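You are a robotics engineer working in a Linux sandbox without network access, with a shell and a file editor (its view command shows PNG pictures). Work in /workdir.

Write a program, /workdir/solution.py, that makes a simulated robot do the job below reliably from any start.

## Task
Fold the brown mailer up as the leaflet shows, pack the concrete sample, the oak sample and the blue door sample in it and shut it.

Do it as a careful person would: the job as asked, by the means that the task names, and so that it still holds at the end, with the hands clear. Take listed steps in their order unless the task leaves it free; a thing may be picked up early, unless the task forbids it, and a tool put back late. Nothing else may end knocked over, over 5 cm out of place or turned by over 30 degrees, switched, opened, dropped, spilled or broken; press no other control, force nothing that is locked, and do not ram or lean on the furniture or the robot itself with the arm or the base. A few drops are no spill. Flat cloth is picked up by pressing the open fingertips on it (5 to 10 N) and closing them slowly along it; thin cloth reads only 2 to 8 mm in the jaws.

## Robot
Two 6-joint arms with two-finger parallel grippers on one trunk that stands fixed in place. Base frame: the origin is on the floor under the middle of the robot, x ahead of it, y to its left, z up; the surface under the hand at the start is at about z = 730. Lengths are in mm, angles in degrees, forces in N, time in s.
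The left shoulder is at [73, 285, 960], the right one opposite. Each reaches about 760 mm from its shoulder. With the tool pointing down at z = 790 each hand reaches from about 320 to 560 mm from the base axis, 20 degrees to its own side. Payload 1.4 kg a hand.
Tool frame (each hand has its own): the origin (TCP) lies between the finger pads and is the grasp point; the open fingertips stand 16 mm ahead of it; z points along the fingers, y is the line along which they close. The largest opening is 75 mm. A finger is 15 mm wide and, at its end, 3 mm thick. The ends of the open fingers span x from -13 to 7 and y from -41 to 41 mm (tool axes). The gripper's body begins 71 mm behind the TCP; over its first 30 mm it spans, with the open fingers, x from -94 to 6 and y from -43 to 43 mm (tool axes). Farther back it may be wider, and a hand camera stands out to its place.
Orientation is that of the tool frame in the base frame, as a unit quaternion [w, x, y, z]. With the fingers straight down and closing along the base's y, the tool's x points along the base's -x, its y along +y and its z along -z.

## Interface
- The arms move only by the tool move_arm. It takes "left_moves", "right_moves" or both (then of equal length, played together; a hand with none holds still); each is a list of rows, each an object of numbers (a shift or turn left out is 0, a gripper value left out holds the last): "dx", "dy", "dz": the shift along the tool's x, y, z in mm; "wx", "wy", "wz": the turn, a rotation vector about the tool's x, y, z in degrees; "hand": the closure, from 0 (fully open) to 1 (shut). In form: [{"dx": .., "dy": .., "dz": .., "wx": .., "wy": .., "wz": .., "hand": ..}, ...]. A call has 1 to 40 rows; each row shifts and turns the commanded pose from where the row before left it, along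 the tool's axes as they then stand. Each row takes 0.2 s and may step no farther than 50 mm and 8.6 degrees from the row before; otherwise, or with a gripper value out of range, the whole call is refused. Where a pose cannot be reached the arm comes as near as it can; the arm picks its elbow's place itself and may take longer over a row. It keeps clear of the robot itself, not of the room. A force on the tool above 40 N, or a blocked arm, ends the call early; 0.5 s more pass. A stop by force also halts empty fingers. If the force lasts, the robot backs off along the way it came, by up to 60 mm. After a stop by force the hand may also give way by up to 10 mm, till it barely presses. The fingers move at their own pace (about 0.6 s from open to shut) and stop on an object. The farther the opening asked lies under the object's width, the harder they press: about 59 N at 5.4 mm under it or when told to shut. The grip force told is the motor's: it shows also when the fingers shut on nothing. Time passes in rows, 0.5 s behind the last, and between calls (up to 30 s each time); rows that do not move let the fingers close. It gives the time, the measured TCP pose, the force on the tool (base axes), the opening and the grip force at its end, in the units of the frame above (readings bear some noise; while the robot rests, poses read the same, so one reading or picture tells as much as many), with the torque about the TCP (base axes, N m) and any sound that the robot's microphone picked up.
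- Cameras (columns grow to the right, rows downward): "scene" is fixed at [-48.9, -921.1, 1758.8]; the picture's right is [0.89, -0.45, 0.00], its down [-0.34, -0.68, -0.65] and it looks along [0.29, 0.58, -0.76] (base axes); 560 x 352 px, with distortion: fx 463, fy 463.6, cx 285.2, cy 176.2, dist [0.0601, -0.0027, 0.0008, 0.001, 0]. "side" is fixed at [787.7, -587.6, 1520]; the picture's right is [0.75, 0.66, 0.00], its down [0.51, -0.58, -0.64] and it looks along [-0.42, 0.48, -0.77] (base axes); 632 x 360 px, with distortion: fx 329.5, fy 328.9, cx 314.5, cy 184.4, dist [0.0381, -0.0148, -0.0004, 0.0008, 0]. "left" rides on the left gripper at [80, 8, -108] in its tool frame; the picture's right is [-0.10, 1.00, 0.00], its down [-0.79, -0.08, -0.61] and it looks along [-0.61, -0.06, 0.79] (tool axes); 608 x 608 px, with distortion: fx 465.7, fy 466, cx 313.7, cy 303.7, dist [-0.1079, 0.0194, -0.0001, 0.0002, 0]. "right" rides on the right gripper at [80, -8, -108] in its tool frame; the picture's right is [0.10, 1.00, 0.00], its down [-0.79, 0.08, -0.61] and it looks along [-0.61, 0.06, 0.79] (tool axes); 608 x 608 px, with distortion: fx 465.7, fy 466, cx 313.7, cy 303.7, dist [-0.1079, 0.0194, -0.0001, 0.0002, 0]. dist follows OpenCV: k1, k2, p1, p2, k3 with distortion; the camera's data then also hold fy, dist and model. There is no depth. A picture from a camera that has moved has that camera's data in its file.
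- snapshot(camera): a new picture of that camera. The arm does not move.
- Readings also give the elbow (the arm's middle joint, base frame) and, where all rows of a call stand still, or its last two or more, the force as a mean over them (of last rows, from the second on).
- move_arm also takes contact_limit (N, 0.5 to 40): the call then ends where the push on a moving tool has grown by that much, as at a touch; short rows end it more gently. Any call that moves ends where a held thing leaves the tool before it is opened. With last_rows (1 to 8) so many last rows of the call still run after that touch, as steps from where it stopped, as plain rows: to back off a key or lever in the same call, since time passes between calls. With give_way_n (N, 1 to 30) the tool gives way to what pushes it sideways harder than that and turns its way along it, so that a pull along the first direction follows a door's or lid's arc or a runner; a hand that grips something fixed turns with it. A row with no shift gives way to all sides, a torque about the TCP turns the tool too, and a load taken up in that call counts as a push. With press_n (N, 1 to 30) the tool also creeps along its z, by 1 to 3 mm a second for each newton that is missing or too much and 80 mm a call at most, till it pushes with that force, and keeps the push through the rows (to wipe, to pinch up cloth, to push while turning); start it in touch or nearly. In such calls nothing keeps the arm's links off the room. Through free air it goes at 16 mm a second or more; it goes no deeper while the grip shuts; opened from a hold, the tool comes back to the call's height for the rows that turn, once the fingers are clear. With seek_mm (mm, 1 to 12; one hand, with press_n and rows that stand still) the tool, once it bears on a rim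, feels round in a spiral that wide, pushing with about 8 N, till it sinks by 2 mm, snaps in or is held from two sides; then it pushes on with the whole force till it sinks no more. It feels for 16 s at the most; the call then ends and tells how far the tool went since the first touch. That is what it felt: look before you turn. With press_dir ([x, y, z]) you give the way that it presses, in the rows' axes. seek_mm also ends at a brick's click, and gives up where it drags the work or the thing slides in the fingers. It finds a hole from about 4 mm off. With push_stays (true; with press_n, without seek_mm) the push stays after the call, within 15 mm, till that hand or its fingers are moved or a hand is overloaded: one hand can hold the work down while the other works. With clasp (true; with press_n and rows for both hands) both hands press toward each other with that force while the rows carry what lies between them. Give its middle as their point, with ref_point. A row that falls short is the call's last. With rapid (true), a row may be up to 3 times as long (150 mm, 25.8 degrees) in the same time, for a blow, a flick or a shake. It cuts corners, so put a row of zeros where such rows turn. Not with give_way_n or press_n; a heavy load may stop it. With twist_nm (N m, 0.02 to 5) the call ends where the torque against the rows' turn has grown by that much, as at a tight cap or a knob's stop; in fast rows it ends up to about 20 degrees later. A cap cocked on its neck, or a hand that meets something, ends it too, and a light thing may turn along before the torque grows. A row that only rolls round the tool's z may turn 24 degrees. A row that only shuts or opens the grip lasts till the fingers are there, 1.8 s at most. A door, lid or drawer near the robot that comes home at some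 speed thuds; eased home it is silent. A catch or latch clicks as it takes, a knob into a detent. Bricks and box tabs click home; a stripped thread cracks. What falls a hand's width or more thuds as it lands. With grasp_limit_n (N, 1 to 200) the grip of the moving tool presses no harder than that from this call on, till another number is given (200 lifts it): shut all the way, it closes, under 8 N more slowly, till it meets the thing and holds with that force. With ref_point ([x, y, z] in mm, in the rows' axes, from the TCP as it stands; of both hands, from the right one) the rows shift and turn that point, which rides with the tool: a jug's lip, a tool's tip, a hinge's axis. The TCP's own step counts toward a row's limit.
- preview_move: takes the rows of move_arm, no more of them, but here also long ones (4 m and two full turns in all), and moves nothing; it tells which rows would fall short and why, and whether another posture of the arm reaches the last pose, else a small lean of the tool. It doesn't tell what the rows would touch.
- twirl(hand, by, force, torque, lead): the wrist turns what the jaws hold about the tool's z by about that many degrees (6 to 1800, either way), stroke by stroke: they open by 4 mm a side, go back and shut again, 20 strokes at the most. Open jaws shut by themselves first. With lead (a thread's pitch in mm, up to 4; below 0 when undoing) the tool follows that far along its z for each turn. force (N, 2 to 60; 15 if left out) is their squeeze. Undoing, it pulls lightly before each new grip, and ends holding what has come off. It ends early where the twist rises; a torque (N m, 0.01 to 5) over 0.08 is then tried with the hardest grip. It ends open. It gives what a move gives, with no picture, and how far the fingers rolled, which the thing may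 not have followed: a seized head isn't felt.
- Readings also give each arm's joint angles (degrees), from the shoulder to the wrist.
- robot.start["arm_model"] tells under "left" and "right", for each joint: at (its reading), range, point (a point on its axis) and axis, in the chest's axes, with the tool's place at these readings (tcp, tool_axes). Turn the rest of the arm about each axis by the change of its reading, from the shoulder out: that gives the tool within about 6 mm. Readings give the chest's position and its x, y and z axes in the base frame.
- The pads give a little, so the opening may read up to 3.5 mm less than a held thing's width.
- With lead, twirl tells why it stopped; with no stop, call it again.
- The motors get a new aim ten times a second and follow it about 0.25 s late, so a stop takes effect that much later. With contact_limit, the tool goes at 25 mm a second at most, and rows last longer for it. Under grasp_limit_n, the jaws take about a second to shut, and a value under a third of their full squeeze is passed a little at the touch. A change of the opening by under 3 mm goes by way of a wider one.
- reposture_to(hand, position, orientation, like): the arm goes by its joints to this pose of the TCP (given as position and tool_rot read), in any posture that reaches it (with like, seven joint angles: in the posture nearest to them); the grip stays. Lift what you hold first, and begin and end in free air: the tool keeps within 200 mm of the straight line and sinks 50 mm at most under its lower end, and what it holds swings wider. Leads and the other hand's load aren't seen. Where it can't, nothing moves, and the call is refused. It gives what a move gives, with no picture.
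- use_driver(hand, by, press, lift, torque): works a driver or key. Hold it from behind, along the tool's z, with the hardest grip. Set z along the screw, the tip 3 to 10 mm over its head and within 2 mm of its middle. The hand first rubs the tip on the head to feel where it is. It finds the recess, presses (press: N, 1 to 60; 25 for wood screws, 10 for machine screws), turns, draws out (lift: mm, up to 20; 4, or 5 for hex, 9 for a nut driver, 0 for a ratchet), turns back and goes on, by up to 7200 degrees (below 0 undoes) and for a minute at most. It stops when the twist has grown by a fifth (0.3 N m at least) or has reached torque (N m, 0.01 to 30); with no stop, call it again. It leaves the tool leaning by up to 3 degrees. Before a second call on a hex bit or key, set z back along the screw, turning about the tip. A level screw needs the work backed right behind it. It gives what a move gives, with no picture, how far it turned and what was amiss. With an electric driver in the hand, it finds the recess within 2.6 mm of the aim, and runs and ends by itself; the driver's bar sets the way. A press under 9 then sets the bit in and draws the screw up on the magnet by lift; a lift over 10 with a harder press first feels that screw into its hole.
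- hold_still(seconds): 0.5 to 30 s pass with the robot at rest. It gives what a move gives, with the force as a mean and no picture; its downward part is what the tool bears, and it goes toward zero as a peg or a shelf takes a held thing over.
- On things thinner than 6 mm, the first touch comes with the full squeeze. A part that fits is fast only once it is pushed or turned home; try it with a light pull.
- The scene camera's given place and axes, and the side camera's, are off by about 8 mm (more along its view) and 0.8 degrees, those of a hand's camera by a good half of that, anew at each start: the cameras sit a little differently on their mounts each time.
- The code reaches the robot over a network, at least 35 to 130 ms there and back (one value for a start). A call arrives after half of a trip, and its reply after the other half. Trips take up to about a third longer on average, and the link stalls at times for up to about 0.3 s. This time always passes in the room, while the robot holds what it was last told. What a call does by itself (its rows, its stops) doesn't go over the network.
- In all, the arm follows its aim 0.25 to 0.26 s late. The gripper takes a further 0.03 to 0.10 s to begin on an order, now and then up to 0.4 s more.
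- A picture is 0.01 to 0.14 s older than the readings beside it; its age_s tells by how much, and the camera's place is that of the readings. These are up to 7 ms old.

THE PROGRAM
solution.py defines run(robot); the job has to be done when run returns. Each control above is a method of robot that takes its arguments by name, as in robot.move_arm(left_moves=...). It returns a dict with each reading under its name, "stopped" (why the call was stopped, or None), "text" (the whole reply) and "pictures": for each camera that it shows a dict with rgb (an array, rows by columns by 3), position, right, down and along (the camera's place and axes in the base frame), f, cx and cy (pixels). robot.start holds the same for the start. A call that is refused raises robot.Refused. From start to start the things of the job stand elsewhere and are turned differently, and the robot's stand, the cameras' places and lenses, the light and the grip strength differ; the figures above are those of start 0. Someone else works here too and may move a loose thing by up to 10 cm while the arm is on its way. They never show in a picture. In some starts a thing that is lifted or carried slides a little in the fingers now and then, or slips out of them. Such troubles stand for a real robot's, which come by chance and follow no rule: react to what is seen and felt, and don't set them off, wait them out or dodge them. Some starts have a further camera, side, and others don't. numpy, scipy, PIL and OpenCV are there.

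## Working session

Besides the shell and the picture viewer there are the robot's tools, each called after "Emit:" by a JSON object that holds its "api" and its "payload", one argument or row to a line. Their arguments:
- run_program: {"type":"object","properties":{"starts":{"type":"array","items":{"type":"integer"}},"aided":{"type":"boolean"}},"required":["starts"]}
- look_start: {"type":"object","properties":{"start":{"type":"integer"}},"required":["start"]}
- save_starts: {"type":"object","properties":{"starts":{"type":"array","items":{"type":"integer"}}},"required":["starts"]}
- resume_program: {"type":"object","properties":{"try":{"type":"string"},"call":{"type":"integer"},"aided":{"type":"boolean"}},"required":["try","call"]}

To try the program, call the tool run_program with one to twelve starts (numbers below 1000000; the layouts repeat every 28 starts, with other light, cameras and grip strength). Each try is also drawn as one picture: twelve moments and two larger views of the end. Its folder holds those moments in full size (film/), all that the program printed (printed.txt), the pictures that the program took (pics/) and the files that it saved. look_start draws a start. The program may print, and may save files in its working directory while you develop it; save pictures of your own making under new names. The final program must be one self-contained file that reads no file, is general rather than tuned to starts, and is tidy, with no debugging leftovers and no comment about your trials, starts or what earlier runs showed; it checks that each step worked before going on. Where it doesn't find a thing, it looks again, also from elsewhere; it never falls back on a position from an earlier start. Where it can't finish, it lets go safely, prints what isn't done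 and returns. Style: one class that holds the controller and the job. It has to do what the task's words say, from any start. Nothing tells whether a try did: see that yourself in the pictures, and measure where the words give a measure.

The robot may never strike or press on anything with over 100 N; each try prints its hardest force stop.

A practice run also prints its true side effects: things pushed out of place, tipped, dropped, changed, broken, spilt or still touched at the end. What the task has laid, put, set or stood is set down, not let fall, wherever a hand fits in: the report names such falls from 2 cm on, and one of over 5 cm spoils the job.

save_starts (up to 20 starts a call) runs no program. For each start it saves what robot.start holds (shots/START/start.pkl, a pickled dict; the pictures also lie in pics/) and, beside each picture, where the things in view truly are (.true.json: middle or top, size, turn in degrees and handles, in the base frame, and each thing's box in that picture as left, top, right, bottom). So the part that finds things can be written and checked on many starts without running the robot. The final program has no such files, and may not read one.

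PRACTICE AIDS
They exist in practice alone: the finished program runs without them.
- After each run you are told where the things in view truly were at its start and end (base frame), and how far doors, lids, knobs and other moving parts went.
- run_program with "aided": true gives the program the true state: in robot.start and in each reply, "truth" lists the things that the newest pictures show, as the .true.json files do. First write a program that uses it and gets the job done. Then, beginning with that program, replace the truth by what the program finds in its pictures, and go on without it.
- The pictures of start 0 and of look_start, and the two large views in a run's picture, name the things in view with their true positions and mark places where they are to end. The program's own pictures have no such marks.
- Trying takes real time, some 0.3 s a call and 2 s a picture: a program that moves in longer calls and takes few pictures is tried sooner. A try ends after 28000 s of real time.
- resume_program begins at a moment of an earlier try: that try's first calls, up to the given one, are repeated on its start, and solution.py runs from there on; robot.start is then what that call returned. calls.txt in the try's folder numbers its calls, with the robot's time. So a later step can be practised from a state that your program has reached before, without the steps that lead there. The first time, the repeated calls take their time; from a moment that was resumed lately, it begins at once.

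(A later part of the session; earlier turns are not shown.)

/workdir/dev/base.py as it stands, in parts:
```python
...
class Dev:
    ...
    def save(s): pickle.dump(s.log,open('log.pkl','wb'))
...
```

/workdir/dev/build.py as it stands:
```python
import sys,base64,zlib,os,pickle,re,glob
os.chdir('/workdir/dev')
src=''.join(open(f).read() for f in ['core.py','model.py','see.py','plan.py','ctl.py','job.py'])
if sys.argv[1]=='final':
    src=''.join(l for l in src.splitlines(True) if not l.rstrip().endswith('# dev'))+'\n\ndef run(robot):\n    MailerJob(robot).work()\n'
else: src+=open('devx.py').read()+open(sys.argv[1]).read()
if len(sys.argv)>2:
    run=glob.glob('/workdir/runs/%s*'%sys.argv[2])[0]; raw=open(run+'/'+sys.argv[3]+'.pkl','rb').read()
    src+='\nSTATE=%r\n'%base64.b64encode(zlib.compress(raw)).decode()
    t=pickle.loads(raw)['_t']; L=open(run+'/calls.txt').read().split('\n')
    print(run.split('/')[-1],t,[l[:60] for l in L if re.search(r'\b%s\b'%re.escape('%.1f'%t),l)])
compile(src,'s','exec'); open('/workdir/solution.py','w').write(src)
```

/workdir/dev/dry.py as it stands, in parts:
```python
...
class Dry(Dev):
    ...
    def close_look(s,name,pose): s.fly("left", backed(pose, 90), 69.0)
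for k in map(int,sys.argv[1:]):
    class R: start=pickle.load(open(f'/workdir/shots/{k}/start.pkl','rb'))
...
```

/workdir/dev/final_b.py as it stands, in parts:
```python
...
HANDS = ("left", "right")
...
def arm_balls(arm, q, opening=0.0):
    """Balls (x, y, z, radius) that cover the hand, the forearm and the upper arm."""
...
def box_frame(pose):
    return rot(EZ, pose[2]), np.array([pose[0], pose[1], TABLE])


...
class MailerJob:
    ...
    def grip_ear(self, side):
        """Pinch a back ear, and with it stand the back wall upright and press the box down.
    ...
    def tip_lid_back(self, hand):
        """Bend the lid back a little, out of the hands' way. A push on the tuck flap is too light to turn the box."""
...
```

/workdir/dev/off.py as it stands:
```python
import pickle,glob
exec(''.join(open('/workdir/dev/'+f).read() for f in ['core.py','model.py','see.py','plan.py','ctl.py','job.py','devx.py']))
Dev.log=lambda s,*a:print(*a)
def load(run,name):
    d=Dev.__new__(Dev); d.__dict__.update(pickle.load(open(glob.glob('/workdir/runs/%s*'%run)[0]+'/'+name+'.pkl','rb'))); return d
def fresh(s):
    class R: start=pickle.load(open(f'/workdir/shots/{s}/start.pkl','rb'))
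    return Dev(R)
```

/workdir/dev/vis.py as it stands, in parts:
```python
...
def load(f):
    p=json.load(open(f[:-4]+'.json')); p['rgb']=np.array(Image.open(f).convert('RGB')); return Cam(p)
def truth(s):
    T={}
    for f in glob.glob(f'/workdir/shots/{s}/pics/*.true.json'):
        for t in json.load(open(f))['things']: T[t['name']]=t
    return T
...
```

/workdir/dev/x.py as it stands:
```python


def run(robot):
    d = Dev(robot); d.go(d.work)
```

```bash
cd /workdir/dev; python build.py x.py; sed -n 335,352p ../runs/079_start137/calls.txt; ls ../runs/079_start137 ../runs/079_start137/film | head -40; cat devx.py
```

```text
335 634.4 s move_arm
336 637.3 s move_arm
337 640.1 s move_arm
338 641.0 s reposture_to
339 642.8 s move_arm
340 643.9 s move_arm
341 645.3 s move_arm
342 646.6 s reposture_to
343 647.4 s move_arm
344 648.5 s move_arm
345 650.1 s move_arm
346 653.1 s move_arm
347 654.0 s reposture_to
348 658.8 s move_arm
349 659.6 s reposture_to
350 659.8 s snapshot
351 659.9 s snapshot
352 663.1 s move_arm
../runs/079_start137:
calls.txt
film
film.png
pics
printed.txt
solution.py

../runs/079_start137/film:
00_0s.png
01_20s.png
02_56s.png
03_85s.png
04_125s.png
05_161s.png
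06_224s.png
07_279s.png
08_401s.png
09_503s.png
10_659s.png
11_723s.png


import pickle, time, os, traceback
np.set_printoptions(suppress=True, linewidth=250, precision=1)
SHORT = {'front wall': 'front', 'back wall': 'back', 'lid': 'lid', 'tuck flap': 'tuck'}
for _s in ('left', 'right'):
    for _a, _b in (('front ear', 'front ear'), ('back ear', 'back ear'), ('outer wall', 'outer'), ('wall top', 'top'), ('inner wall', 'inner'), ('lid wing', 'wing')):
        SHORT[_s + ' ' + _a] = _s + ' ' + _b
ABBR = lambda k: k.replace('left ', 'L').replace('right ', 'R').replace('front ear', 'fe').replace('back ear', 'be').replace('outer', 'o').replace('inner', 'i').replace('wing', 'w').replace('top', 't')
def slim(c): return {**{k: c[k] for k in ('at', 'axes', 'f', 'c', 'dist')}, 'png': cv2.imencode('.png', c['rgb'])[1]}
def fat(c): return read_colours(dict(c, rgb=cv2.imdecode(c['png'], 1)))
class Halt(Exception): pass


class Dev(MailerJob):
    cheat = False; stop = None; nlook = 0; tf = {}; things = {}; _a = {}

    def log(s, *a):
        with open('log.txt', 'a') as f: print('%.0f' % s.now['time'], *a, file=f)

    def absorb(s):
        tr = s.now.get('truth', [])
        s.tf = {**s.tf, **{SHORT[t['name'][13:]]: t['now'] for t in tr if t['name'][13:] in SHORT}}
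        s.things = {**s.things, **{t['name']: t for t in tr}}

    def thing(s, name): return next((t for k, t in s.things.items() if k.startswith(name)), None)

    def tbox(s):
        t = s.things.get('brown mailer')
        if t: return np.array([t['centre'][0], t['centre'][1], (t['yaw'] + 270) % 360 - 180])

    def boxoff(s):
        if s.tbox() is None: return np.zeros(3)
        d = s.tbox() - s.box; return np.r_[rot(EZ, s.box[2])[:2, :2].T @ d[:2], wrap(d[2])]

    def picture(s, camera):
        c = super().picture(camera); s.absorb(); return c

    def play(s, paths, openings=None, carrying=False, **o):
        try: super().play(paths, openings, carrying, **o)
        finally: s.note(traceback.extract_stack()[-4:-1], list(paths))

    def wait(s, t): super().wait(t); s.note([], [])

    def note(s, st, hands):
        s.absorb(); f = lambda v: '(%.0f %.0f %.0f)' % tuple(v); R, t = box_frame(s.box)
        o = ['   ' + '>'.join(x.name for x in st[-3:] if x.name not in ('stroke', '<lambda>', 'achieve'))]
        for h in hands:
            tip = s.tip_at(h, s.joints(h))[0]
            o += [h[0] + f(R.T @ (tip - t)), 'e' + f(R.T @ (tip - s.tip_pose(h)[0])), 'F' + f(R.T @ s.now[h + '_contact_force']), 'w%.0f' % s.now[h + '_grip_width']]
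        a = {ABBR(k): round(v) for k, v in s.tf.items()}; ch = {k: v for k, v in a.items() if v != s._a.get(k, 0)}; s._a = a
        d = s.boxoff()
        if abs(d - s.__dict__.get('_d', 0)).max() > 1.2: o += ['box' + f(d)]; s._d = d
        if s.things.get('brown mailer', {}).get('tilt', 0) > 0: o += ['tilt%d' % s.things['brown mailer']['tilt']]
        s.log(*o, ' '.join('%s=%d' % kv for kv in ch.items()), s.now.get('stopped') or '', *[l for l in s.now['text'].split('\n') if 'heard' in l])

    def keep(s, cams, hoped, hands):
        s.nlook += 1
        pickle.dump(dict(cams=[slim(c) for c in cams], hoped=hoped, hands=hands, box=s.box, folds=s.folds, former=s.former, tbox=s.tbox(), tf=s.tf,
                         backdrop={h: np.packbits(v) if np.ndim(v) else 0 for h, v in s.backdrop.items()}), open('look%02d.pkl' % s.nlook, 'wb'))

    def compare(s, agree, hoped):
        e = {k: s.folds[k] - v for k, v in s.tf.items()}
        s.log('LOOK', s.nlook, s.box, 'off', s.boxoff(), 'n', agree, ' '.join('%s=%.0f%+.0f' % (ABBR(k), s.tf[k], v) for k, v in e.items() if abs(v) > 3 or k in hoped))
        if s.cheat:
            s.folds = s.former = {**s.folds, **s.tf}
            if abs(s.boxoff()).max() > 8: s.box = s.tbox(); s.log('CHEAT box')

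    def soff(s, name, p):
        t = s.thing(name)
        return '' if not t else '%.0f,%.0f/%.0f' % (*(p[:2] - np.array(t['centre'][:2])), wrap(2 * (p[2] - t['yaw'] - 90)) / 2)

    def keep_samples(s, cams, found):
        s.log('SAMPLES', *['| %s %s %s' % (n, s.soff(n, f[0][0]) if f else '', ' '.join('%.2f' % x[1] for x in f)) for n, f in found.items()])
        pickle.dump(dict(cams=[slim(c) for c in cams], box=s.box, folds=s.folds, things=s.things), open('samples%04d.pkl' % s.now['time'], 'wb'))

    def log_sample(s, name, shows, cam): s.log('close', name, s.samples[name], s.soff(name, s.samples[name]), '%.2f' % shows)

    def keep_inside(s):
        c = s.view('left'); pickle.dump(dict(cams=[slim(c)], box=s.box, folds=s.folds, things=s.things), open('inside%04d.pkl' % s.now['time'], 'wb'))
        s.log('inside', s.inside())

    def inside(s):
        if s.tbox() is None: return ''
        R, t = box_frame(s.tbox())
        return ' '.join('%s%s/%.0f/%d' % (n[:3], R.T @ (x['centre'] - t), wrap(2 * (x['yaw'] + 90 - s.tbox()[2])) / 2, x['tilt']) for n in SAMPLE_COLOURS for x in [s.thing(n)] if x)

    def mark(s, name):
        s.wait(.5); d = {k: v for k, v in s.__dict__.items() if k not in ('robot', 'now', 'stop', 'cheat')}; d['_t'] = s.now['time']
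        pickle.dump(d, open(name + '.pkl', 'wb')); s.log('MARK', name, s._a)
        if name == s.stop: raise Halt

    def go(s, *stages):
        try:
            for f in stages: f()
        except Halt: pass
        except Exception: print(traceback.format_exc()[-900:])
        print('t%.0f' % s.now['time'], {k: v for k, v in s._a.items() if v})


def resume(robot):
    import base64, zlib
    d = Dev.__new__(Dev); d.__dict__.update(pickle.loads(zlib.decompress(base64.b64decode(STATE)))); d.robot = robot; d.now = dict(robot.start)
    return d
```

Emit:
{"api": "run_program", "payload": {
  "starts": [137],
  "aided": true
}}

```text
start 137: the program ran to its end; ended at 725 s after 400 calls; force stops 0; side effects: none; picture: runs/080_start137/film.png
truly, at the start (base frame, mm): brown mailer middle [409.0, -272.0, 731.0], turned -156.0 degrees; concrete sample middle [289.0, 223.0, 738.0], turned 34.0 degrees; brown mailer inside top [410.0, -276.0, 733.0], turned -156.0 degrees; oak sample middle [318.0, 38.0, 738.0], turned -122.0 degrees; blue door sample middle [454.0, 40.0, 738.0], turned -79.0 degrees; brown mailer right front ear middle [253.0, -236.0, 731.0], turned to -0.0 degrees (shut 90.0, open 0.0); brown mailer front wall middle [369.0, -183.0, 731.0], turned to 0.0 degrees (shut 90.0, open 0.0); brown mailer right outer wall middle [281.0, -329.0, 731.0], turned to -0.0 degrees (shut 90.0, open 0.0); brown mailer right wall top middle [244.0, -346.0, 731.0], turned to 0.0 degrees (shut 90.0, open 0.0); brown mailer right inner wall middle [208.0, -361.0, 731.0], turned to 0.0 degrees (shut 90.0, open 0.0); brown mailer left front ear middle [486.0, -132.0, 731.0], turned to -0.0 degrees (shut 90.0, open 0.0); brown mailer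 right back ear middle [331.0, -413.0, 731.0], turned to 0.0 degrees (shut 90.0, open 0.0); brown mailer back wall middle [448.0, -362.0, 731.0], turned to -0.0 degrees (shut 90.0, open 0.0); brown mailer left outer wall middle [536.0, -216.0, 731.0], turned to 0.0 degrees (shut 90.0, open 0.0); spout bush middle [250.0, 375.0, 747.0], turned -90.0 degrees; spout trim ring middle [320.0, 375.0, 736.0], turned -90.0 degrees
truly, at the end (base frame, mm): brown mailer middle [440.0, -127.0, 731.0], turned -91.0 degrees; concrete sample middle [289.0, 223.0, 738.0], turned 34.0 degrees; brown mailer inside top [444.0, -127.0, 733.0], turned -91.0 degrees; oak sample middle [551.0, 199.0, 738.0], turned -103.0 degrees; blue door sample middle [456.0, 218.0, 738.0], turned -102.0 degrees; brown mailer tuck flap middle [510.0, -128.0, 955.0], turned to 15.8 degrees (shut 90.0, open 0.0); brown mailer right lid wing middle [515.0, -247.0, 863.0], turned to 0.1 degrees (shut 90.0, open 0.0); brown mailer right front ear middle [402.0, -228.0, 768.0], turned to 87.1 degrees (shut 90.0, open 0.0); brown mailer left lid wing middle [518.0, -9.0, 863.0], turned to 0.1 degrees (shut 90.0, open 0.0); brown mailer lid middle [517.0, -128.0, 863.0], turned to 9.8 degrees (shut 90.0, open 0.0); brown mailer front wall middle [376.0, -126.0, 768.0], turned to 86.2 degrees (shut 90.0, open 0.0); brown mailer right inner wall middle [437.0, -345.0, 741.0], turned to 14.8 degrees (shut 90.0, open 0.0); brown mailer right back ear middle [480.0, -227.0, 771.0], turned to 90.1 degrees (shut 90.0, open 0.0); brown mailer left front ear middle [405.0, -24.0, 768.0], turned to 84.3 degrees (shut 90.0, open 0.0); brown mailer right wall top middle [438.0, -307.0, 732.0], turned to 0.6 degrees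 (shut 90.0, open 0.0); brown mailer left inner wall middle [442.0, 91.0, 742.0], turned to 14.9 degrees (shut 90.0, open 0.0)
truly, parts that move: brown mailer right front ear turns from 90 (shut) to 0 (open) degrees: -0 at the start, -27.9 to 150.2 on the way, 87.1 at the end; brown mailer front wall turns from 90 (shut) to 0 (open) degrees: 0 at the start, 0 to 146.8 on the way, 86.2 at the end; brown mailer right outer wall turns from 90 (shut) to 0 (open) degrees: -0 at the start, -0.1 to 0.3 on the way, 0.2 at the end; brown mailer right wall top turns from 90 (shut) to 0 (open) degrees: 0 at the start, -0.1 to 12 on the way, 0.6 at the end; brown mailer right inner wall turns from 90 (shut) to 0 (open) degrees: 0 at the start, -0.1 to 37.4 on the way, 14.8 at the end; brown mailer left front ear turns from 90 (shut) to 0 (open) degrees: -0 at the start, -27.9 to 150.2 on the way, 84.3 at the end; brown mailer right back ear turns from 90 (shut) to 0 (open) degrees: 0 at the start, -1.2 to 154.9 on the way, 90.1 at the end; brown mailer back wall turns from 90 (shut) to 0 (open) degrees: -0 at the start, -0.1 to 85.8 on the way, 78.9 at the end
While I tried to roll the right side wall: a pose was out of reach
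While I tried to roll the right side wall: a pose was out of reach
While I tried to roll the right side wall: a pose was out of reach
Stopped: I could not roll the right side wall. Not done: folding the mailer, packing the samples, shutting the mailer.
t724 {'front': 86, 'Rt': 1, 'Rfe': 87, 'Ri': 15, 'Lfe': 84, 'Rbe': 90, 'back': 79, 'Lt': 1, 'Li': 15, 'Lbe': 90, 'lid': 10, 'tuck': 16}
```

```bash
cd /workdir/dev; grep -n -B12 -A3 "STOP" ../runs/080_start137/log.txt | head -40 | cut -c1-260; grep -h -A1 -B3 "STOP" ../runs/063_start4/log.txt | cut -c1-300 | head -12
```

```text
300-620    peel_side>peel r(-19 -229 71) e(-0 -1 -1) F(-3 -0 1) w75  
301-623    peel_side>peel>lift_off l(-35 162 74) e(2 0 1) F(1 -1 -1) w0  
302-626    look>park>watch_from l(-169 264 322) e(0 -1 -2) F(0 1 -1) w75  
303-629    look>park>watch_from r(-156 -180 325) e(1 -1 0) F(2 -1 0) w75  
304-630 LOOK 19 [ 435.4 -128.1    0.3] off [-1.3  7.1  0.7] n [0.5] front=86+8 Ri=15+2 Lfe=84-13 back=68+2 Li=15+3
305-632      
306-632 MARK peeled {'front': 86, 'Ro': 0, 'Rt': 1, 'Rfe': 87, 'Ri': 15, 'Lfe': 84, 'Rbe': 90, 'back': 68, 'Rw': 0, 'Lo': 0, 'Lt': 1, 'Li': 15, 'Lbe': 91, 'Lw': 0, 'lid': 10, 'tuck': 16}
307-632 STEP roll the right side wall
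308-634    roll_side>grip_ear>fly l(13 100 118) e(-1 -0 2) F(-3 4 1) w52  
309-636    roll_side>grip_ear l(54 99 50) e(-1 -1 2) F(-0 -0 1) w52  
310-637    roll_side>grip_ear l(55 100 50) e(-0 0 2) F(-2 1 -1) w2 box(-0 5 1) Lbe=90 
311-640    roll_side>grip_ear l(39 101 38) e(-3 1 -6) F(-6 2 25) w2 back=85 Lbe=91 
312:643 STOP a pose was out of reach right hand out of reach, approached as far as the arm can: row 11 (row 11: the arm would meet the other arm; short by 8.0 mm and 3.0 degrees)
313-644    roll_side>tip_lid_back>fly r(-19 -27 219) e(-0 1 -0) F(-0 0 0) w0 box(2 5 -0) back=86 
314-645    withdraw>let_go l(44 99 47) e(1 -1 2) F(2 -1 -0) w2 back=85 
315-646    withdraw>let_go l(43 99 46) e(1 -1 1) F(0 -0 -1) w12 back=79 
316:648 STOP a pose was out of reach left hand out of reach, approached as far as the arm can: row 4 (row 4: the arm would meet the other arm; short by 29.0 mm and 0.0 degrees)
317-649    withdraw>let_go>lift_off l(17 100 68) e(0 0 0) F(0 0 -0) w12  
318-650    withdraw>let_go r(-19 -27 219) e(-0 1 -0) F(-1 -0 0) w0  
319-651    withdraw>let_go r(-19 -27 219) e(0 -0 -0) F(-0 -0 -0) w12  
320-652    withdraw>let_go>lift_off r(-95 -36 274) e(-0 0 -1) F(1 -0 -2) w12  
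321-655    look>park>watch_from r(-158 -178 325) e(1 0 -0) F(-2 -0 -1) w75  
322-661    look>park>watch_from l(-168 266 324) e(0 1 1) F(-0 0 1) w74  
323-662 LOOK 20 [ 437.  -129.9   -0.6] off [-1.1  6.9  0.6] n [0.4] front=86+3 Ro=0-2 Rt=1-2 Rfe=87+3 Ri=15+5 Lfe=84-13 Rbe=90+5 back=79+1 Li=15+3 lid=10-1
324-662 STEP roll the right side wall
325-665    roll_side>grip_ear>fly l(-5 100 106) e(1 -0 -0) F(-0 1 1) w52 box(-1 7 1)  
326-667    roll_side>grip_ear l(46 100 46) e(-1 0 -0) F(-2 2 1) w52  
327-668    roll_side>grip_ear l(47 100 46) e(-0 0 -0) F(-1 0 2) w2 box(-0 5 -0) Lbe=90 
328-671    roll_side>grip_ear l(39 100 38) e(-4 -0 -7) F(-5 3 23) w2 back=86 
329:674 STOP a pose was out of reach right hand out of reach, approached as far as the arm can: row 11 (row 11: the arm would meet the other arm; short by 8.0 mm and 3.0 degrees)
330-674    roll_side>tip_lid_back>fly r(-18 -27 219) e(0 -0 0) F(1 -1 0) w0  
331-676    withdraw>let_go l(43 99 46) e(0 -1 1) F(-2 1 0) w2 back=85 
332-678    withdraw>let_go l(42 99 45) e(-0 -1 1) F(-1 1 0) w12 back=79 
333:679 STOP a pose was out of reach left hand out of reach, approached as far as the arm can: row 4 (row 4: the arm would meet the other arm; short by 29.0 mm and 0.0 degrees)
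334-680    withdraw>let_go>lift_off l(27 99 79) e(-0 0 -0) F(-3 3 0) w12  
335-681    withdraw>let_go r(-18 -27 219) e(0 -0 0) F(-1 -0 -0) w0  
336-682    withdraw>let_go r(-18 -27 219) e(0 -0 0) F(-1 -1 -0) w12  
337-684    withdraw>let_go>lift_off r(-95 -36 274) e(-1 1 -1) F(1 -0 -1) w12  
338-687    look>park>watch_from r(-157 -179 326) e(0 0 1) F(-1 1 -0) w75  
339-692    look>park>watch_from l(-174 264 323) e(1 1 -0) F(-1 -1 -0) w75  
```

```bash
cd /workdir/dev; grep -h "other arm" ../runs/0[3-8]*/log.txt | cut -c1-200 | wc -l;  grep -A1 "other arm" ../runs/0[5-8]*/log.txt | grep -v STOP | grep -v "^--" | cut -c1-150 | head -20
cat > c.py <<'E'
src=open('dry.py').read()
exec(src[:src.index('for k in map')])
import traceback
G={}
old=Dry.play
def play(s,paths,openings=None,carrying=False,**o):
    st='>'.join(x.name for x in traceback.extract_stack()[-5:-1] if x.name not in ('stroke','<lambda>','achieve'))
    n=max(map(len,paths.values()))
    for i in range(n):
        q={h:(paths[h][min(i,len(paths[h])-1)] if h in paths else s.aim[h]) for h in HANDS}
        B={h:np.vstack(arm_balls(s.arms[h],q[h],s.opening[h])) for h in HANDS}
        D=cdist(B['left'][:,:3],B['right'][:,:3])-B['left'][:,3:]-B['right'][:,3]
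        g=D.min(); key=(s.step,st)
        if g<G.get(key,(999,))[0]: G[key]=(round(g),)+np.unravel_index(D.argmin(),D.shape)
    old(s,paths,openings,carrying,**o)
Dry.play=play
exec(src[src.index('for k in map'):])
for k,v in sorted(G.items(),key=lambda kv:kv[1])[:25]: print(k,[int(x) for x in v])
E
python c.py 25
```

```text
6
../runs/080_start137/log.txt-644    roll_side>tip_lid_back>fly r(-19 -27 219) e(-0 1 -0) F(-0 0 0) w0 box(2 5 -0) back=86 
../runs/080_start137/log.txt-649    withdraw>let_go>lift_off l(17 100 68) e(0 0 0) F(0 0 -0) w12  
../runs/080_start137/log.txt-674    roll_side>tip_lid_back>fly r(-18 -27 219) e(0 -0 0) F(1 -1 0) w0  
../runs/080_start137/log.txt-680    withdraw>let_go>lift_off l(27 99 79) e(-0 0 -0) F(-3 3 0) w12  
../runs/080_start137/log.txt-706    roll_side>tip_lid_back>fly r(-19 -27 219) e(-0 0 -0) F(-1 0 0) w0  
../runs/080_start137/log.txt-712    withdraw>let_go>lift_off l(27 98 81) e(0 0 -0) F(-1 1 -1) w12  
start 25
aside blue [454.  40.  11.] 56 (0, 28, 0) [456. 210. -13.] aside oak [318.  38. -32.] 30 (0, 14, 0) [552. 190. -13.] s3/21 s19/19 s17/17 The mailer is folded, packed and shut.
778 s sim 9 s cpu
("lift the front wall's edge", 'peel_front>peel>braced') [16, 15, 16]
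('fold the left wing in', 'fold_wing>follow') [20, 12, 14]
('fold the right wing in', 'fold_wing>follow') [20, 13, 12]
('roll the right side wall', 'roll_side>tip_lid_back>fly') [30, 26, 18]
('fold the left wing in', 'fold_wing') [33, 12, 14]
('fold the right wing in', 'fold_wing') [34, 13, 12]
('move the mailer', 'slide_blank>drag>lift_off') [34, 26, 9]
('move the mailer', 'slide_blank>drag') [38, 26, 9]
('move the mailer', 'look>park>watch_from') [38, 26, 25]
('bring the lid down', 'close_lid>shut_lid') [49, 12, 7]
('fold the left wing in', 'fold_wing>lift_off') [49, 12, 14]
('fold the right wing in', 'fold_wing>lift_off') [49, 13, 12]
('bring the lid down', 'shut_lid>steer>glide') [50, 12, 13]
('bring the lid down', 'close_lid>press_lid>lift_off') [53, 7, 25]
('roll the right side wall', 'roll_side>tip_lid_back') [53, 26, 12]
('move the mailer', 'slide_blank>drag>press_on') [58, 13, 12]
('bring the lid down', 'close_lid>press_lid>fly') [60, 7, 25]
('bring the lid down', 'close_lid>press_lid') [62, 3, 25]
('move the mailer', 'carry>fly') [64, 7, 25]
('fold the left wing in', 'fold_wing>fly') [66, 20, 26]
('move the mailer', 'slide_blank>drag>press_on>fly') [75, 13, 12]
("lift the front wall's edge", 'raise_front>follow') [77, 0, 16]
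('move the mailer', 'carry') [77, 3, 25]
('roll the left side wall', 'roll_side>steer>glide') [77, 26, 26]
("lift the front wall's edge", 'fold_tray>raise_front') [78, 0, 16]
```

```bash
cd /workdir/dev; cat > c.py <<'E'
src=open('dry.py').read()
exec(src[:src.index('for k in map')])
import traceback
d=load('080_start137','peeled'); d.__class__=Dry; d.now={'time':0}
old=Dry.play
def play(s,paths,openings=None,carrying=False,**o):
    st='>'.join(x.name for x in traceback.extract_stack()[-5:-1] if x.name not in ('stroke','<lambda>','achieve'))
    n=max(map(len,paths.values())); R,t=box_frame(s.box)
    for i in range(n):
        q={h:(paths[h][min(i,len(paths[h])-1)] if h in paths else s.aim[h]) for h in HANDS}
        B={h:np.vstack(arm_balls(s.arms[h],q[h],s.opening[h])) for h in HANDS}
        D=cdist(B['left'][:,:3],B['right'][:,:3])-B['left'][:,3:]-B['right'][:,3]
        B0={h:np.vstack(arm_balls(dict(s.arms[h],error=np.zeros(24)),q[h],s.opening[h])) for h in HANDS}
        D0=cdist(B0['left'][:,:3],B0['right'][:,:3])-B0['left'][:,3:]-B0['right'][:,3]
        a,b=np.unravel_index(D.argmin(),D.shape)
        if 'tip_lid' in st: print(st[-12:],i+1,q['right'],round(D.min()),round(D0.min()),a,b,R.T@(B['left'][a,:3]-t),R.T@(B['right'][b,:3]-t))
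    old(s,paths,openings,carrying,**o)
Dry.play=play
d.grip_ear('left'); print(d.aim['left'],d.strain['left']); d.tip_lid_back('right')
print(d.arms['left']['error'],d.arms['right']['error'])
E
python c.py
```

```text
[ 48.7  46.   98.6   6.  121.   35.5] [-0.1  2.2  1.2  7.  -5.4  0. ]
lid_back>fly 1 [ -2.7 -16.3 100.3  76.6  75.3 -50.1] 242 219 26 18 [-45.6  84.2 192.6] [-168.2 -149.5  331.5]
lid_back>fly 2 [  0.6 -15.6 103.6  69.1  78.6 -43.1] 220 197 26 18 [-45.6  84.2 192.6] [-147.4 -140.4  317. ]
lid_back>fly 3 [  3.9 -15.  106.9  61.7  81.9 -36.2] 198 175 26 18 [-45.6  84.2 192.6] [-127.4 -128.9  303.2]
lid_back>fly 4 [  7.2 -14.3 110.1  54.3  85.1 -29.3] 175 153 26 18 [-45.6  84.2 192.6] [-108.6 -115.1  290.2]
lid_back>fly 5 [ 10.4 -13.6 113.4  46.8  88.4 -22.3] 152 131 26 18 [-45.6  84.2 192.6] [-91.3 -99.3 278.2]
lid_back>fly 6 [ 13.7 -12.9 116.7  39.4  91.7 -15.4] 129 109 26 18 [-45.6  84.2 192.6] [-75.7 -81.9 267.6]
lid_back>fly 7 [ 17.  -12.3 120.   32.   95.   -8.5] 106 87 26 18 [-45.6  84.2 192.6] [-62.1 -63.3 258.4]
lid_back>fly 8 [ 20.3 -11.6 123.3  24.5  98.3  -1.5] 85 67 26 18 [-45.6  84.2 192.6] [-50.8 -44.  250.9]
lid_back>fly 9 [ 23.6 -10.9 126.6  17.1 101.6   5.4] 65 48 26 18 [-45.6  84.2 192.6] [-41.8 -24.3 245.2]
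lid_back>fly 10 [ 26.9 -10.2 129.9   9.7 104.9  12.3] 46 32 26 18 [-45.6  84.2 192.6] [-35.5  -4.5 241.4]
lid_back>fly 11 [ 30.2  -9.6 133.2   2.2 108.2  19.3] 29 17 26 18 [-45.6  84.2 192.6] [-32.   14.7 239.7]
tip_lid_back 1 [ 29.1  -7.8 130.8   2.6 107.3  18.6] 63 44 26 16 [-45.6  84.2 192.6] [-80.   12.6 278.9]
tip_lid_back 2 [ 28.1  -6.  128.3   3.1 106.5  18. ] 64 46 26 16 [-45.6  84.2 192.6] [-69.5  12.6 282.9]
tip_lid_back 3 [ 27.2  -4.2 125.8   3.6 105.8  17.4] 65 49 26 16 [-45.6  84.2 192.6] [-59.   12.6 286.9]
tip_lid_back 4 [ 26.3  -2.4 123.2   4.3 105.1  16.8] 68 53 26 16 [-45.6  84.2 192.6] [-48.5  12.6 291. ]
tip_lid_back 5 [ 25.5  -0.4 121.2   4.1 104.4  16.3] 68 50 26 16 [-45.6  84.2 192.6] [-38.   12.6 291.5]
tip_lid_back 6 [ 24.7   1.6 119.1   4.1 103.8  15.8] 70 46 26 16 [-45.6  84.2 192.6] [-27.6  12.6 292. ]
tip_lid_back 7 [ 24.    3.6 116.9   4.2 103.2  15.4] 66 42 26 12 [-45.6  84.2 192.6] [-99.2 -28.7 240. ]
tip_lid_back 8 [ 23.3   5.6 114.6   4.3 102.7  15. ] 62 40 26 12 [-45.6  84.2 192.6] [-88.7 -28.7 240.5]
tip_lid_back 9 [ 22.7   7.6 112.3   4.6 102.2  14.6] 59 38 26 12 [-45.6  84.2 192.6] [-78.3 -28.7 241. ]
tip_lid_back 10 [ 22.1   9.6 109.9   4.9 101.7  14.2] 57 38 26 12 [-45.6  84.2 192.6] [-67.9 -28.7 241.6]
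tip_lid_back 11 [ 21.5  11.9 107.9   4.5 101.2  13.8] 54 37 26 12 [-45.6  84.2 192.6] [-56.9 -28.7 238.4]
tip_lid_back 12 [ 20.9  14.2 105.8   4.2 100.7  13.5] 53 37 26 12 [-45.6  84.2 192.6] [-45.9 -28.7 235.2]
tip_lid_back 13 [ 20.3  16.6 103.5   4.1 100.3  13.2] 52 39 26 12 [-45.6  84.2 192.6] [-34.9 -28.7 232. ]
tip_lid_back 14 [ 19.8  18.9 101.2   4.   99.8  12.9] 53 42 26 12 [-45.6  84.2 192.6] [-23.9 -28.7 228.9]
tip_lid_back 1 [ 20.5  15.8 104.3   4.1 100.4  13.3] 52 38 26 12 [-45.6  84.2 192.6] [-38.6 -28.7 233.1]
tip_lid_back 2 [ 21.3  12.7 107.2   4.4 101.   13.7] 54 37 26 12 [-45.6  84.2 192.6] [-53.2 -28.7 237.3]
tip_lid_back 3 [ 22.1   9.6 109.9   4.9 101.7  14.2] 57 38 26 12 [-45.6  84.2 192.6] [-67.9 -28.7 241.6]
tip_lid_back 4 [ 23.2   6.1 114.1   4.3 102.5  14.9] 61 39 26 12 [-45.6  84.2 192.6] [-86.1 -28.7 240.2]
tip_lid_back 5 [ 24.4   2.7 118.1   3.9 103.5  15.6] 67 44 26 12 [-45.6  84.2 192.6] [-104.4  -28.7  238.8]
tip_lid_back 6 [ 25.7  -0.8 121.9   3.8 104.6  16.4] 67 51 26 16 [-45.6  84.2 192.6] [-40.6  12.6 290. ]
tip_lid_back 7 [ 27.2  -4.3 125.5   4.  105.8  17.4] 67 50 26 16 [-45.6  84.2 192.6] [-58.9  12.6 288.6]
[-0.6  0.6  0.6  3.4 -3.8  2.7  0.1  0.   0.2  2.5 -6.   4.9  0.2 -1.2  0.  18.3  1.9 -2.2  0.   0.   0.   0.3  0.3  0.1] [-0.3 -0.   0.6  0.6  0.1  1.3 -0.2  0.3  0.1  2.5 -3.5 -4.2  0.1 -0.8 -0.   3.4 -4.  -2.   0.   0.   0.   0.4  0.4  0.1]
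```

Emit:
{"api": "look_start", "payload": {
  "start": 20
}}

```text
time: 0.0
left_position: [404.2, 370.1, 939.1]
left_tool_rot: [0.0, -0.001, 1.0, 0.003]
left_contact_force: [-0.1, 0.7, 0.0]
left_ft_torque: [0.0, 0.02, 0.0]
left_grip_width: 75.1
left_grasp_force: 0.1
left_joint angles: [-10.1, 27.7, 0.0, 79.4, 72.9, 90.4, -10.0]
left_elbow: [199.8, 323.3, 1194.1]
right_position: [365.0, -380.5, 942.9]
right_tool_rot: [0.001, -0.001, 1.0, 0.002]
right_contact_force: [0.4, -0.1, 0.8]
right_ft_torque: [0.02, 0.01, 0.0]
right_grip_width: 75.0
right_grasp_force: 0.0
right_joint angles: [-13.1, 19.3, 0.0, 90.4, 70.3, 89.8, -13.2]
right_elbow: [163.5, -322.5, 1212.2]
chest position: [0.0, -0.1, 960.0]
chest axes: [[1.0, 0.0, 0.0], [0.0, 1.0, 0.0], [0.0, 0.0, 1.0]]
pictures: runs/081_start20/pics/000_scene.png, runs/081_start20/pics/000_right.png, runs/081_start20/pics/000_left.png, runs/081_start20/pics/000_side.png
```

```bash
cd /workdir/dev; cat > c.py <<'E'
import vis,json,glob
for k in range(28):
    T=vis.truth(k)
    print(k,' | '.join('%s (%.0f,%.0f)'%(n[:12],*t['centre'][:2])+('/%.0f'%t['yaw'] if n=='brown mailer' else '') for n,t in T.items() if not n.startswith('brown mailer ')))
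E
python c.py; ls ../shots/20/pics
```

```text
0 brown mailer (299,-319)/-90 | concrete sam (238,81) | oak sample (533,192) | blue door sa (241,-21)
1 brown mailer (300,-241)/-83 | concrete sam (301,103) | oak sample (421,29) | blue door sa (414,224)
2 brown mailer (371,-163)/-134 | concrete sam (338,134) | oak sample (457,250) | blue door sa (453,146)
3 brown mailer (388,-143)/-88 | concrete sam (453,296) | oak sample (617,293) | blue door sa (530,110) | spout bush (350,425)
4 brown mailer (307,-159)/-109 | concrete sam (397,180) | oak sample (273,120) | blue door sa (256,253)
5 brown mailer (262,-132)/-101 | concrete sam (279,171) | oak sample (193,134) | blue door sa (443,108)
6 brown mailer (425,-40)/-154 | concrete sam (386,170) | oak sample (492,190) | blue door sa (433,324) | soap nozzle (411,411) | spout trim r (320,425) | spout bush (250,425) | swivel spout (459,487)
7 brown mailer (437,-193)/-83 | concrete sam (428,236) | oak sample (634,52) | blue door sa (624,214)
8 brown mailer (473,-187)/-122 | concrete sam (351,5) | oak sample (605,169) | blue door sa (443,97) | soap pump fl (370,425) | soap pump (440,425) | spout bush (350,325) | spout trim r (420,325) | swivel spout (559,387) | soap nozzle (511,311)
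9 brown mailer (453,-313)/-128 | concrete sam (411,184) | oak sample (325,15) | blue door sa (622,63) | spout trim r (370,325) | soap nozzle (461,311)
10 brown mailer (410,-211)/-44 | concrete sam (250,109) | oak sample (262,218) | blue door sa (432,133)
11 brown mailer (477,-145)/-116 | concrete sam (398,241) | oak sample (566,195) | blue door sa (710,123) | soap pump fl (370,425) | soap pump (440,425) | spout bush (350,325) | swivel spout (559,387)
12 brown mailer (335,-283)/-57 | concrete sam (533,77) | oak sample (390,101) | blue door sa (282,113)
13 brown mailer (429,-192)/-70 | concrete sam (605,153) | oak sample (341,138) | blue door sa (496,288) | soap nozzle (461,361) | spout bush (300,375) | spout trim r (370,375) | swivel spout (509,437)
14 brown mailer (370,-131)/-122 | concrete sam (257,238) | oak sample (258,79) | blue door sa (491,213)
15 brown mailer (473,-152)/-127 | concrete sam (298,233) | oak sample (405,235) | blue door sa (513,235) | soap pump fl (320,525) | soap pump (390,525) | spout bush (300,425) | swivel spout (509,487) | spout trim r (370,425) | soap nozzle (461,411)
16 brown mailer (417,-233)/-141 | concrete sam (399,152) | oak sample (641,55) | blue door sa (319,-27) | soap nozzle (411,311) | spout bush (250,325) | spout trim r (320,325)
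17 brown mailer (497,-192)/170 | concrete sam (383,34) | oak sample (540,173) | blue door sa (514,70) | soap pump (390,425) | swivel spout (509,387) | soap pump fl (320,425) | spout bush (300,325) | spout trim r (370,325) | soap nozzle (461,311)
18 brown mailer (408,-212)/-116 | concrete sam (437,198) | oak sample (306,191) | blue door sa (614,69) | soap pump fl (320,525) | spout bush (300,425) | soap pump (390,525) | swivel spout (509,487)
19 brown mailer (431,-119)/-110 | concrete sam (376,306) | oak sample (504,248) | blue door sa (634,187) | spout bush (350,425)
20 brown mailer (250,-352)/139 | concrete sam (272,1) | oak sample (385,-35) | blue door sa (409,-147) | soap pump fl (491,180) | spout bush (407,124) | soap pump (541,131)
21 brown mailer (475,-92)/-134 | concrete sam (354,264) | oak sample (621,198) | blue door sa (478,176) | soap pump fl (370,525) | soap pump (440,525) | spout bush (350,425) | swivel spout (559,487) | spout trim r (420,425)
22 brown mailer (412,-156)/-141 | concrete sam (260,51) | oak sample (255,200) | blue door sa (487,205) | soap nozzle (361,311)
23 brown mailer (404,-186)/-155 | concrete sam (251,102) | oak sample (550,175) | blue door sa (396,81) | spout bush (250,275) | spout trim r (320,275) | soap nozzle (411,261) | swivel spout (459,337)
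24 brown mailer (351,-189)/-125 | concrete sam (359,166) | oak sample (511,124) | blue door sa (333,278)
25 brown mailer (409,-272)/-156 | concrete sam (289,223) | oak sample (318,38) | blue door sa (454,40)
26 brown mailer (552,-143)/121 | concrete sam (390,152) | oak sample (463,336) | blue door sa (572,264) | spout bush (350,425) | spout trim r (420,425)
27 brown mailer (351,-55)/-109 | concrete sam (277,188) | oak sample (433,278) | blue door sa (617,131) | swivel spout (459,437) | soap nozzle (411,361) | spout trim r (320,375) | spout bush (250,375)
000_left.json
000_left.png
000_left.true.json
000_right.json
000_right.png
000_right.true.json
000_scene.json
000_scene.png
000_scene.true.json
000_side.json
000_side.png
000_side.true.json
```

```bash
cd /workdir; python -c "
from PIL import Image
a=[Image.open('shots/20/pics/000_%s.png'%n) for n in ('scene','side')]
a=[i.resize((1100,int(i.height*1100/i.width)),Image.LANCZOS) for i in a]
o=Image.new('RGB',(1100,sum(i.height for i in a)));y=0
for i in a:o.paste(i,(0,y));y+=i.height
o.save('/tmp/a.png')"
```

```text
(no output)
```

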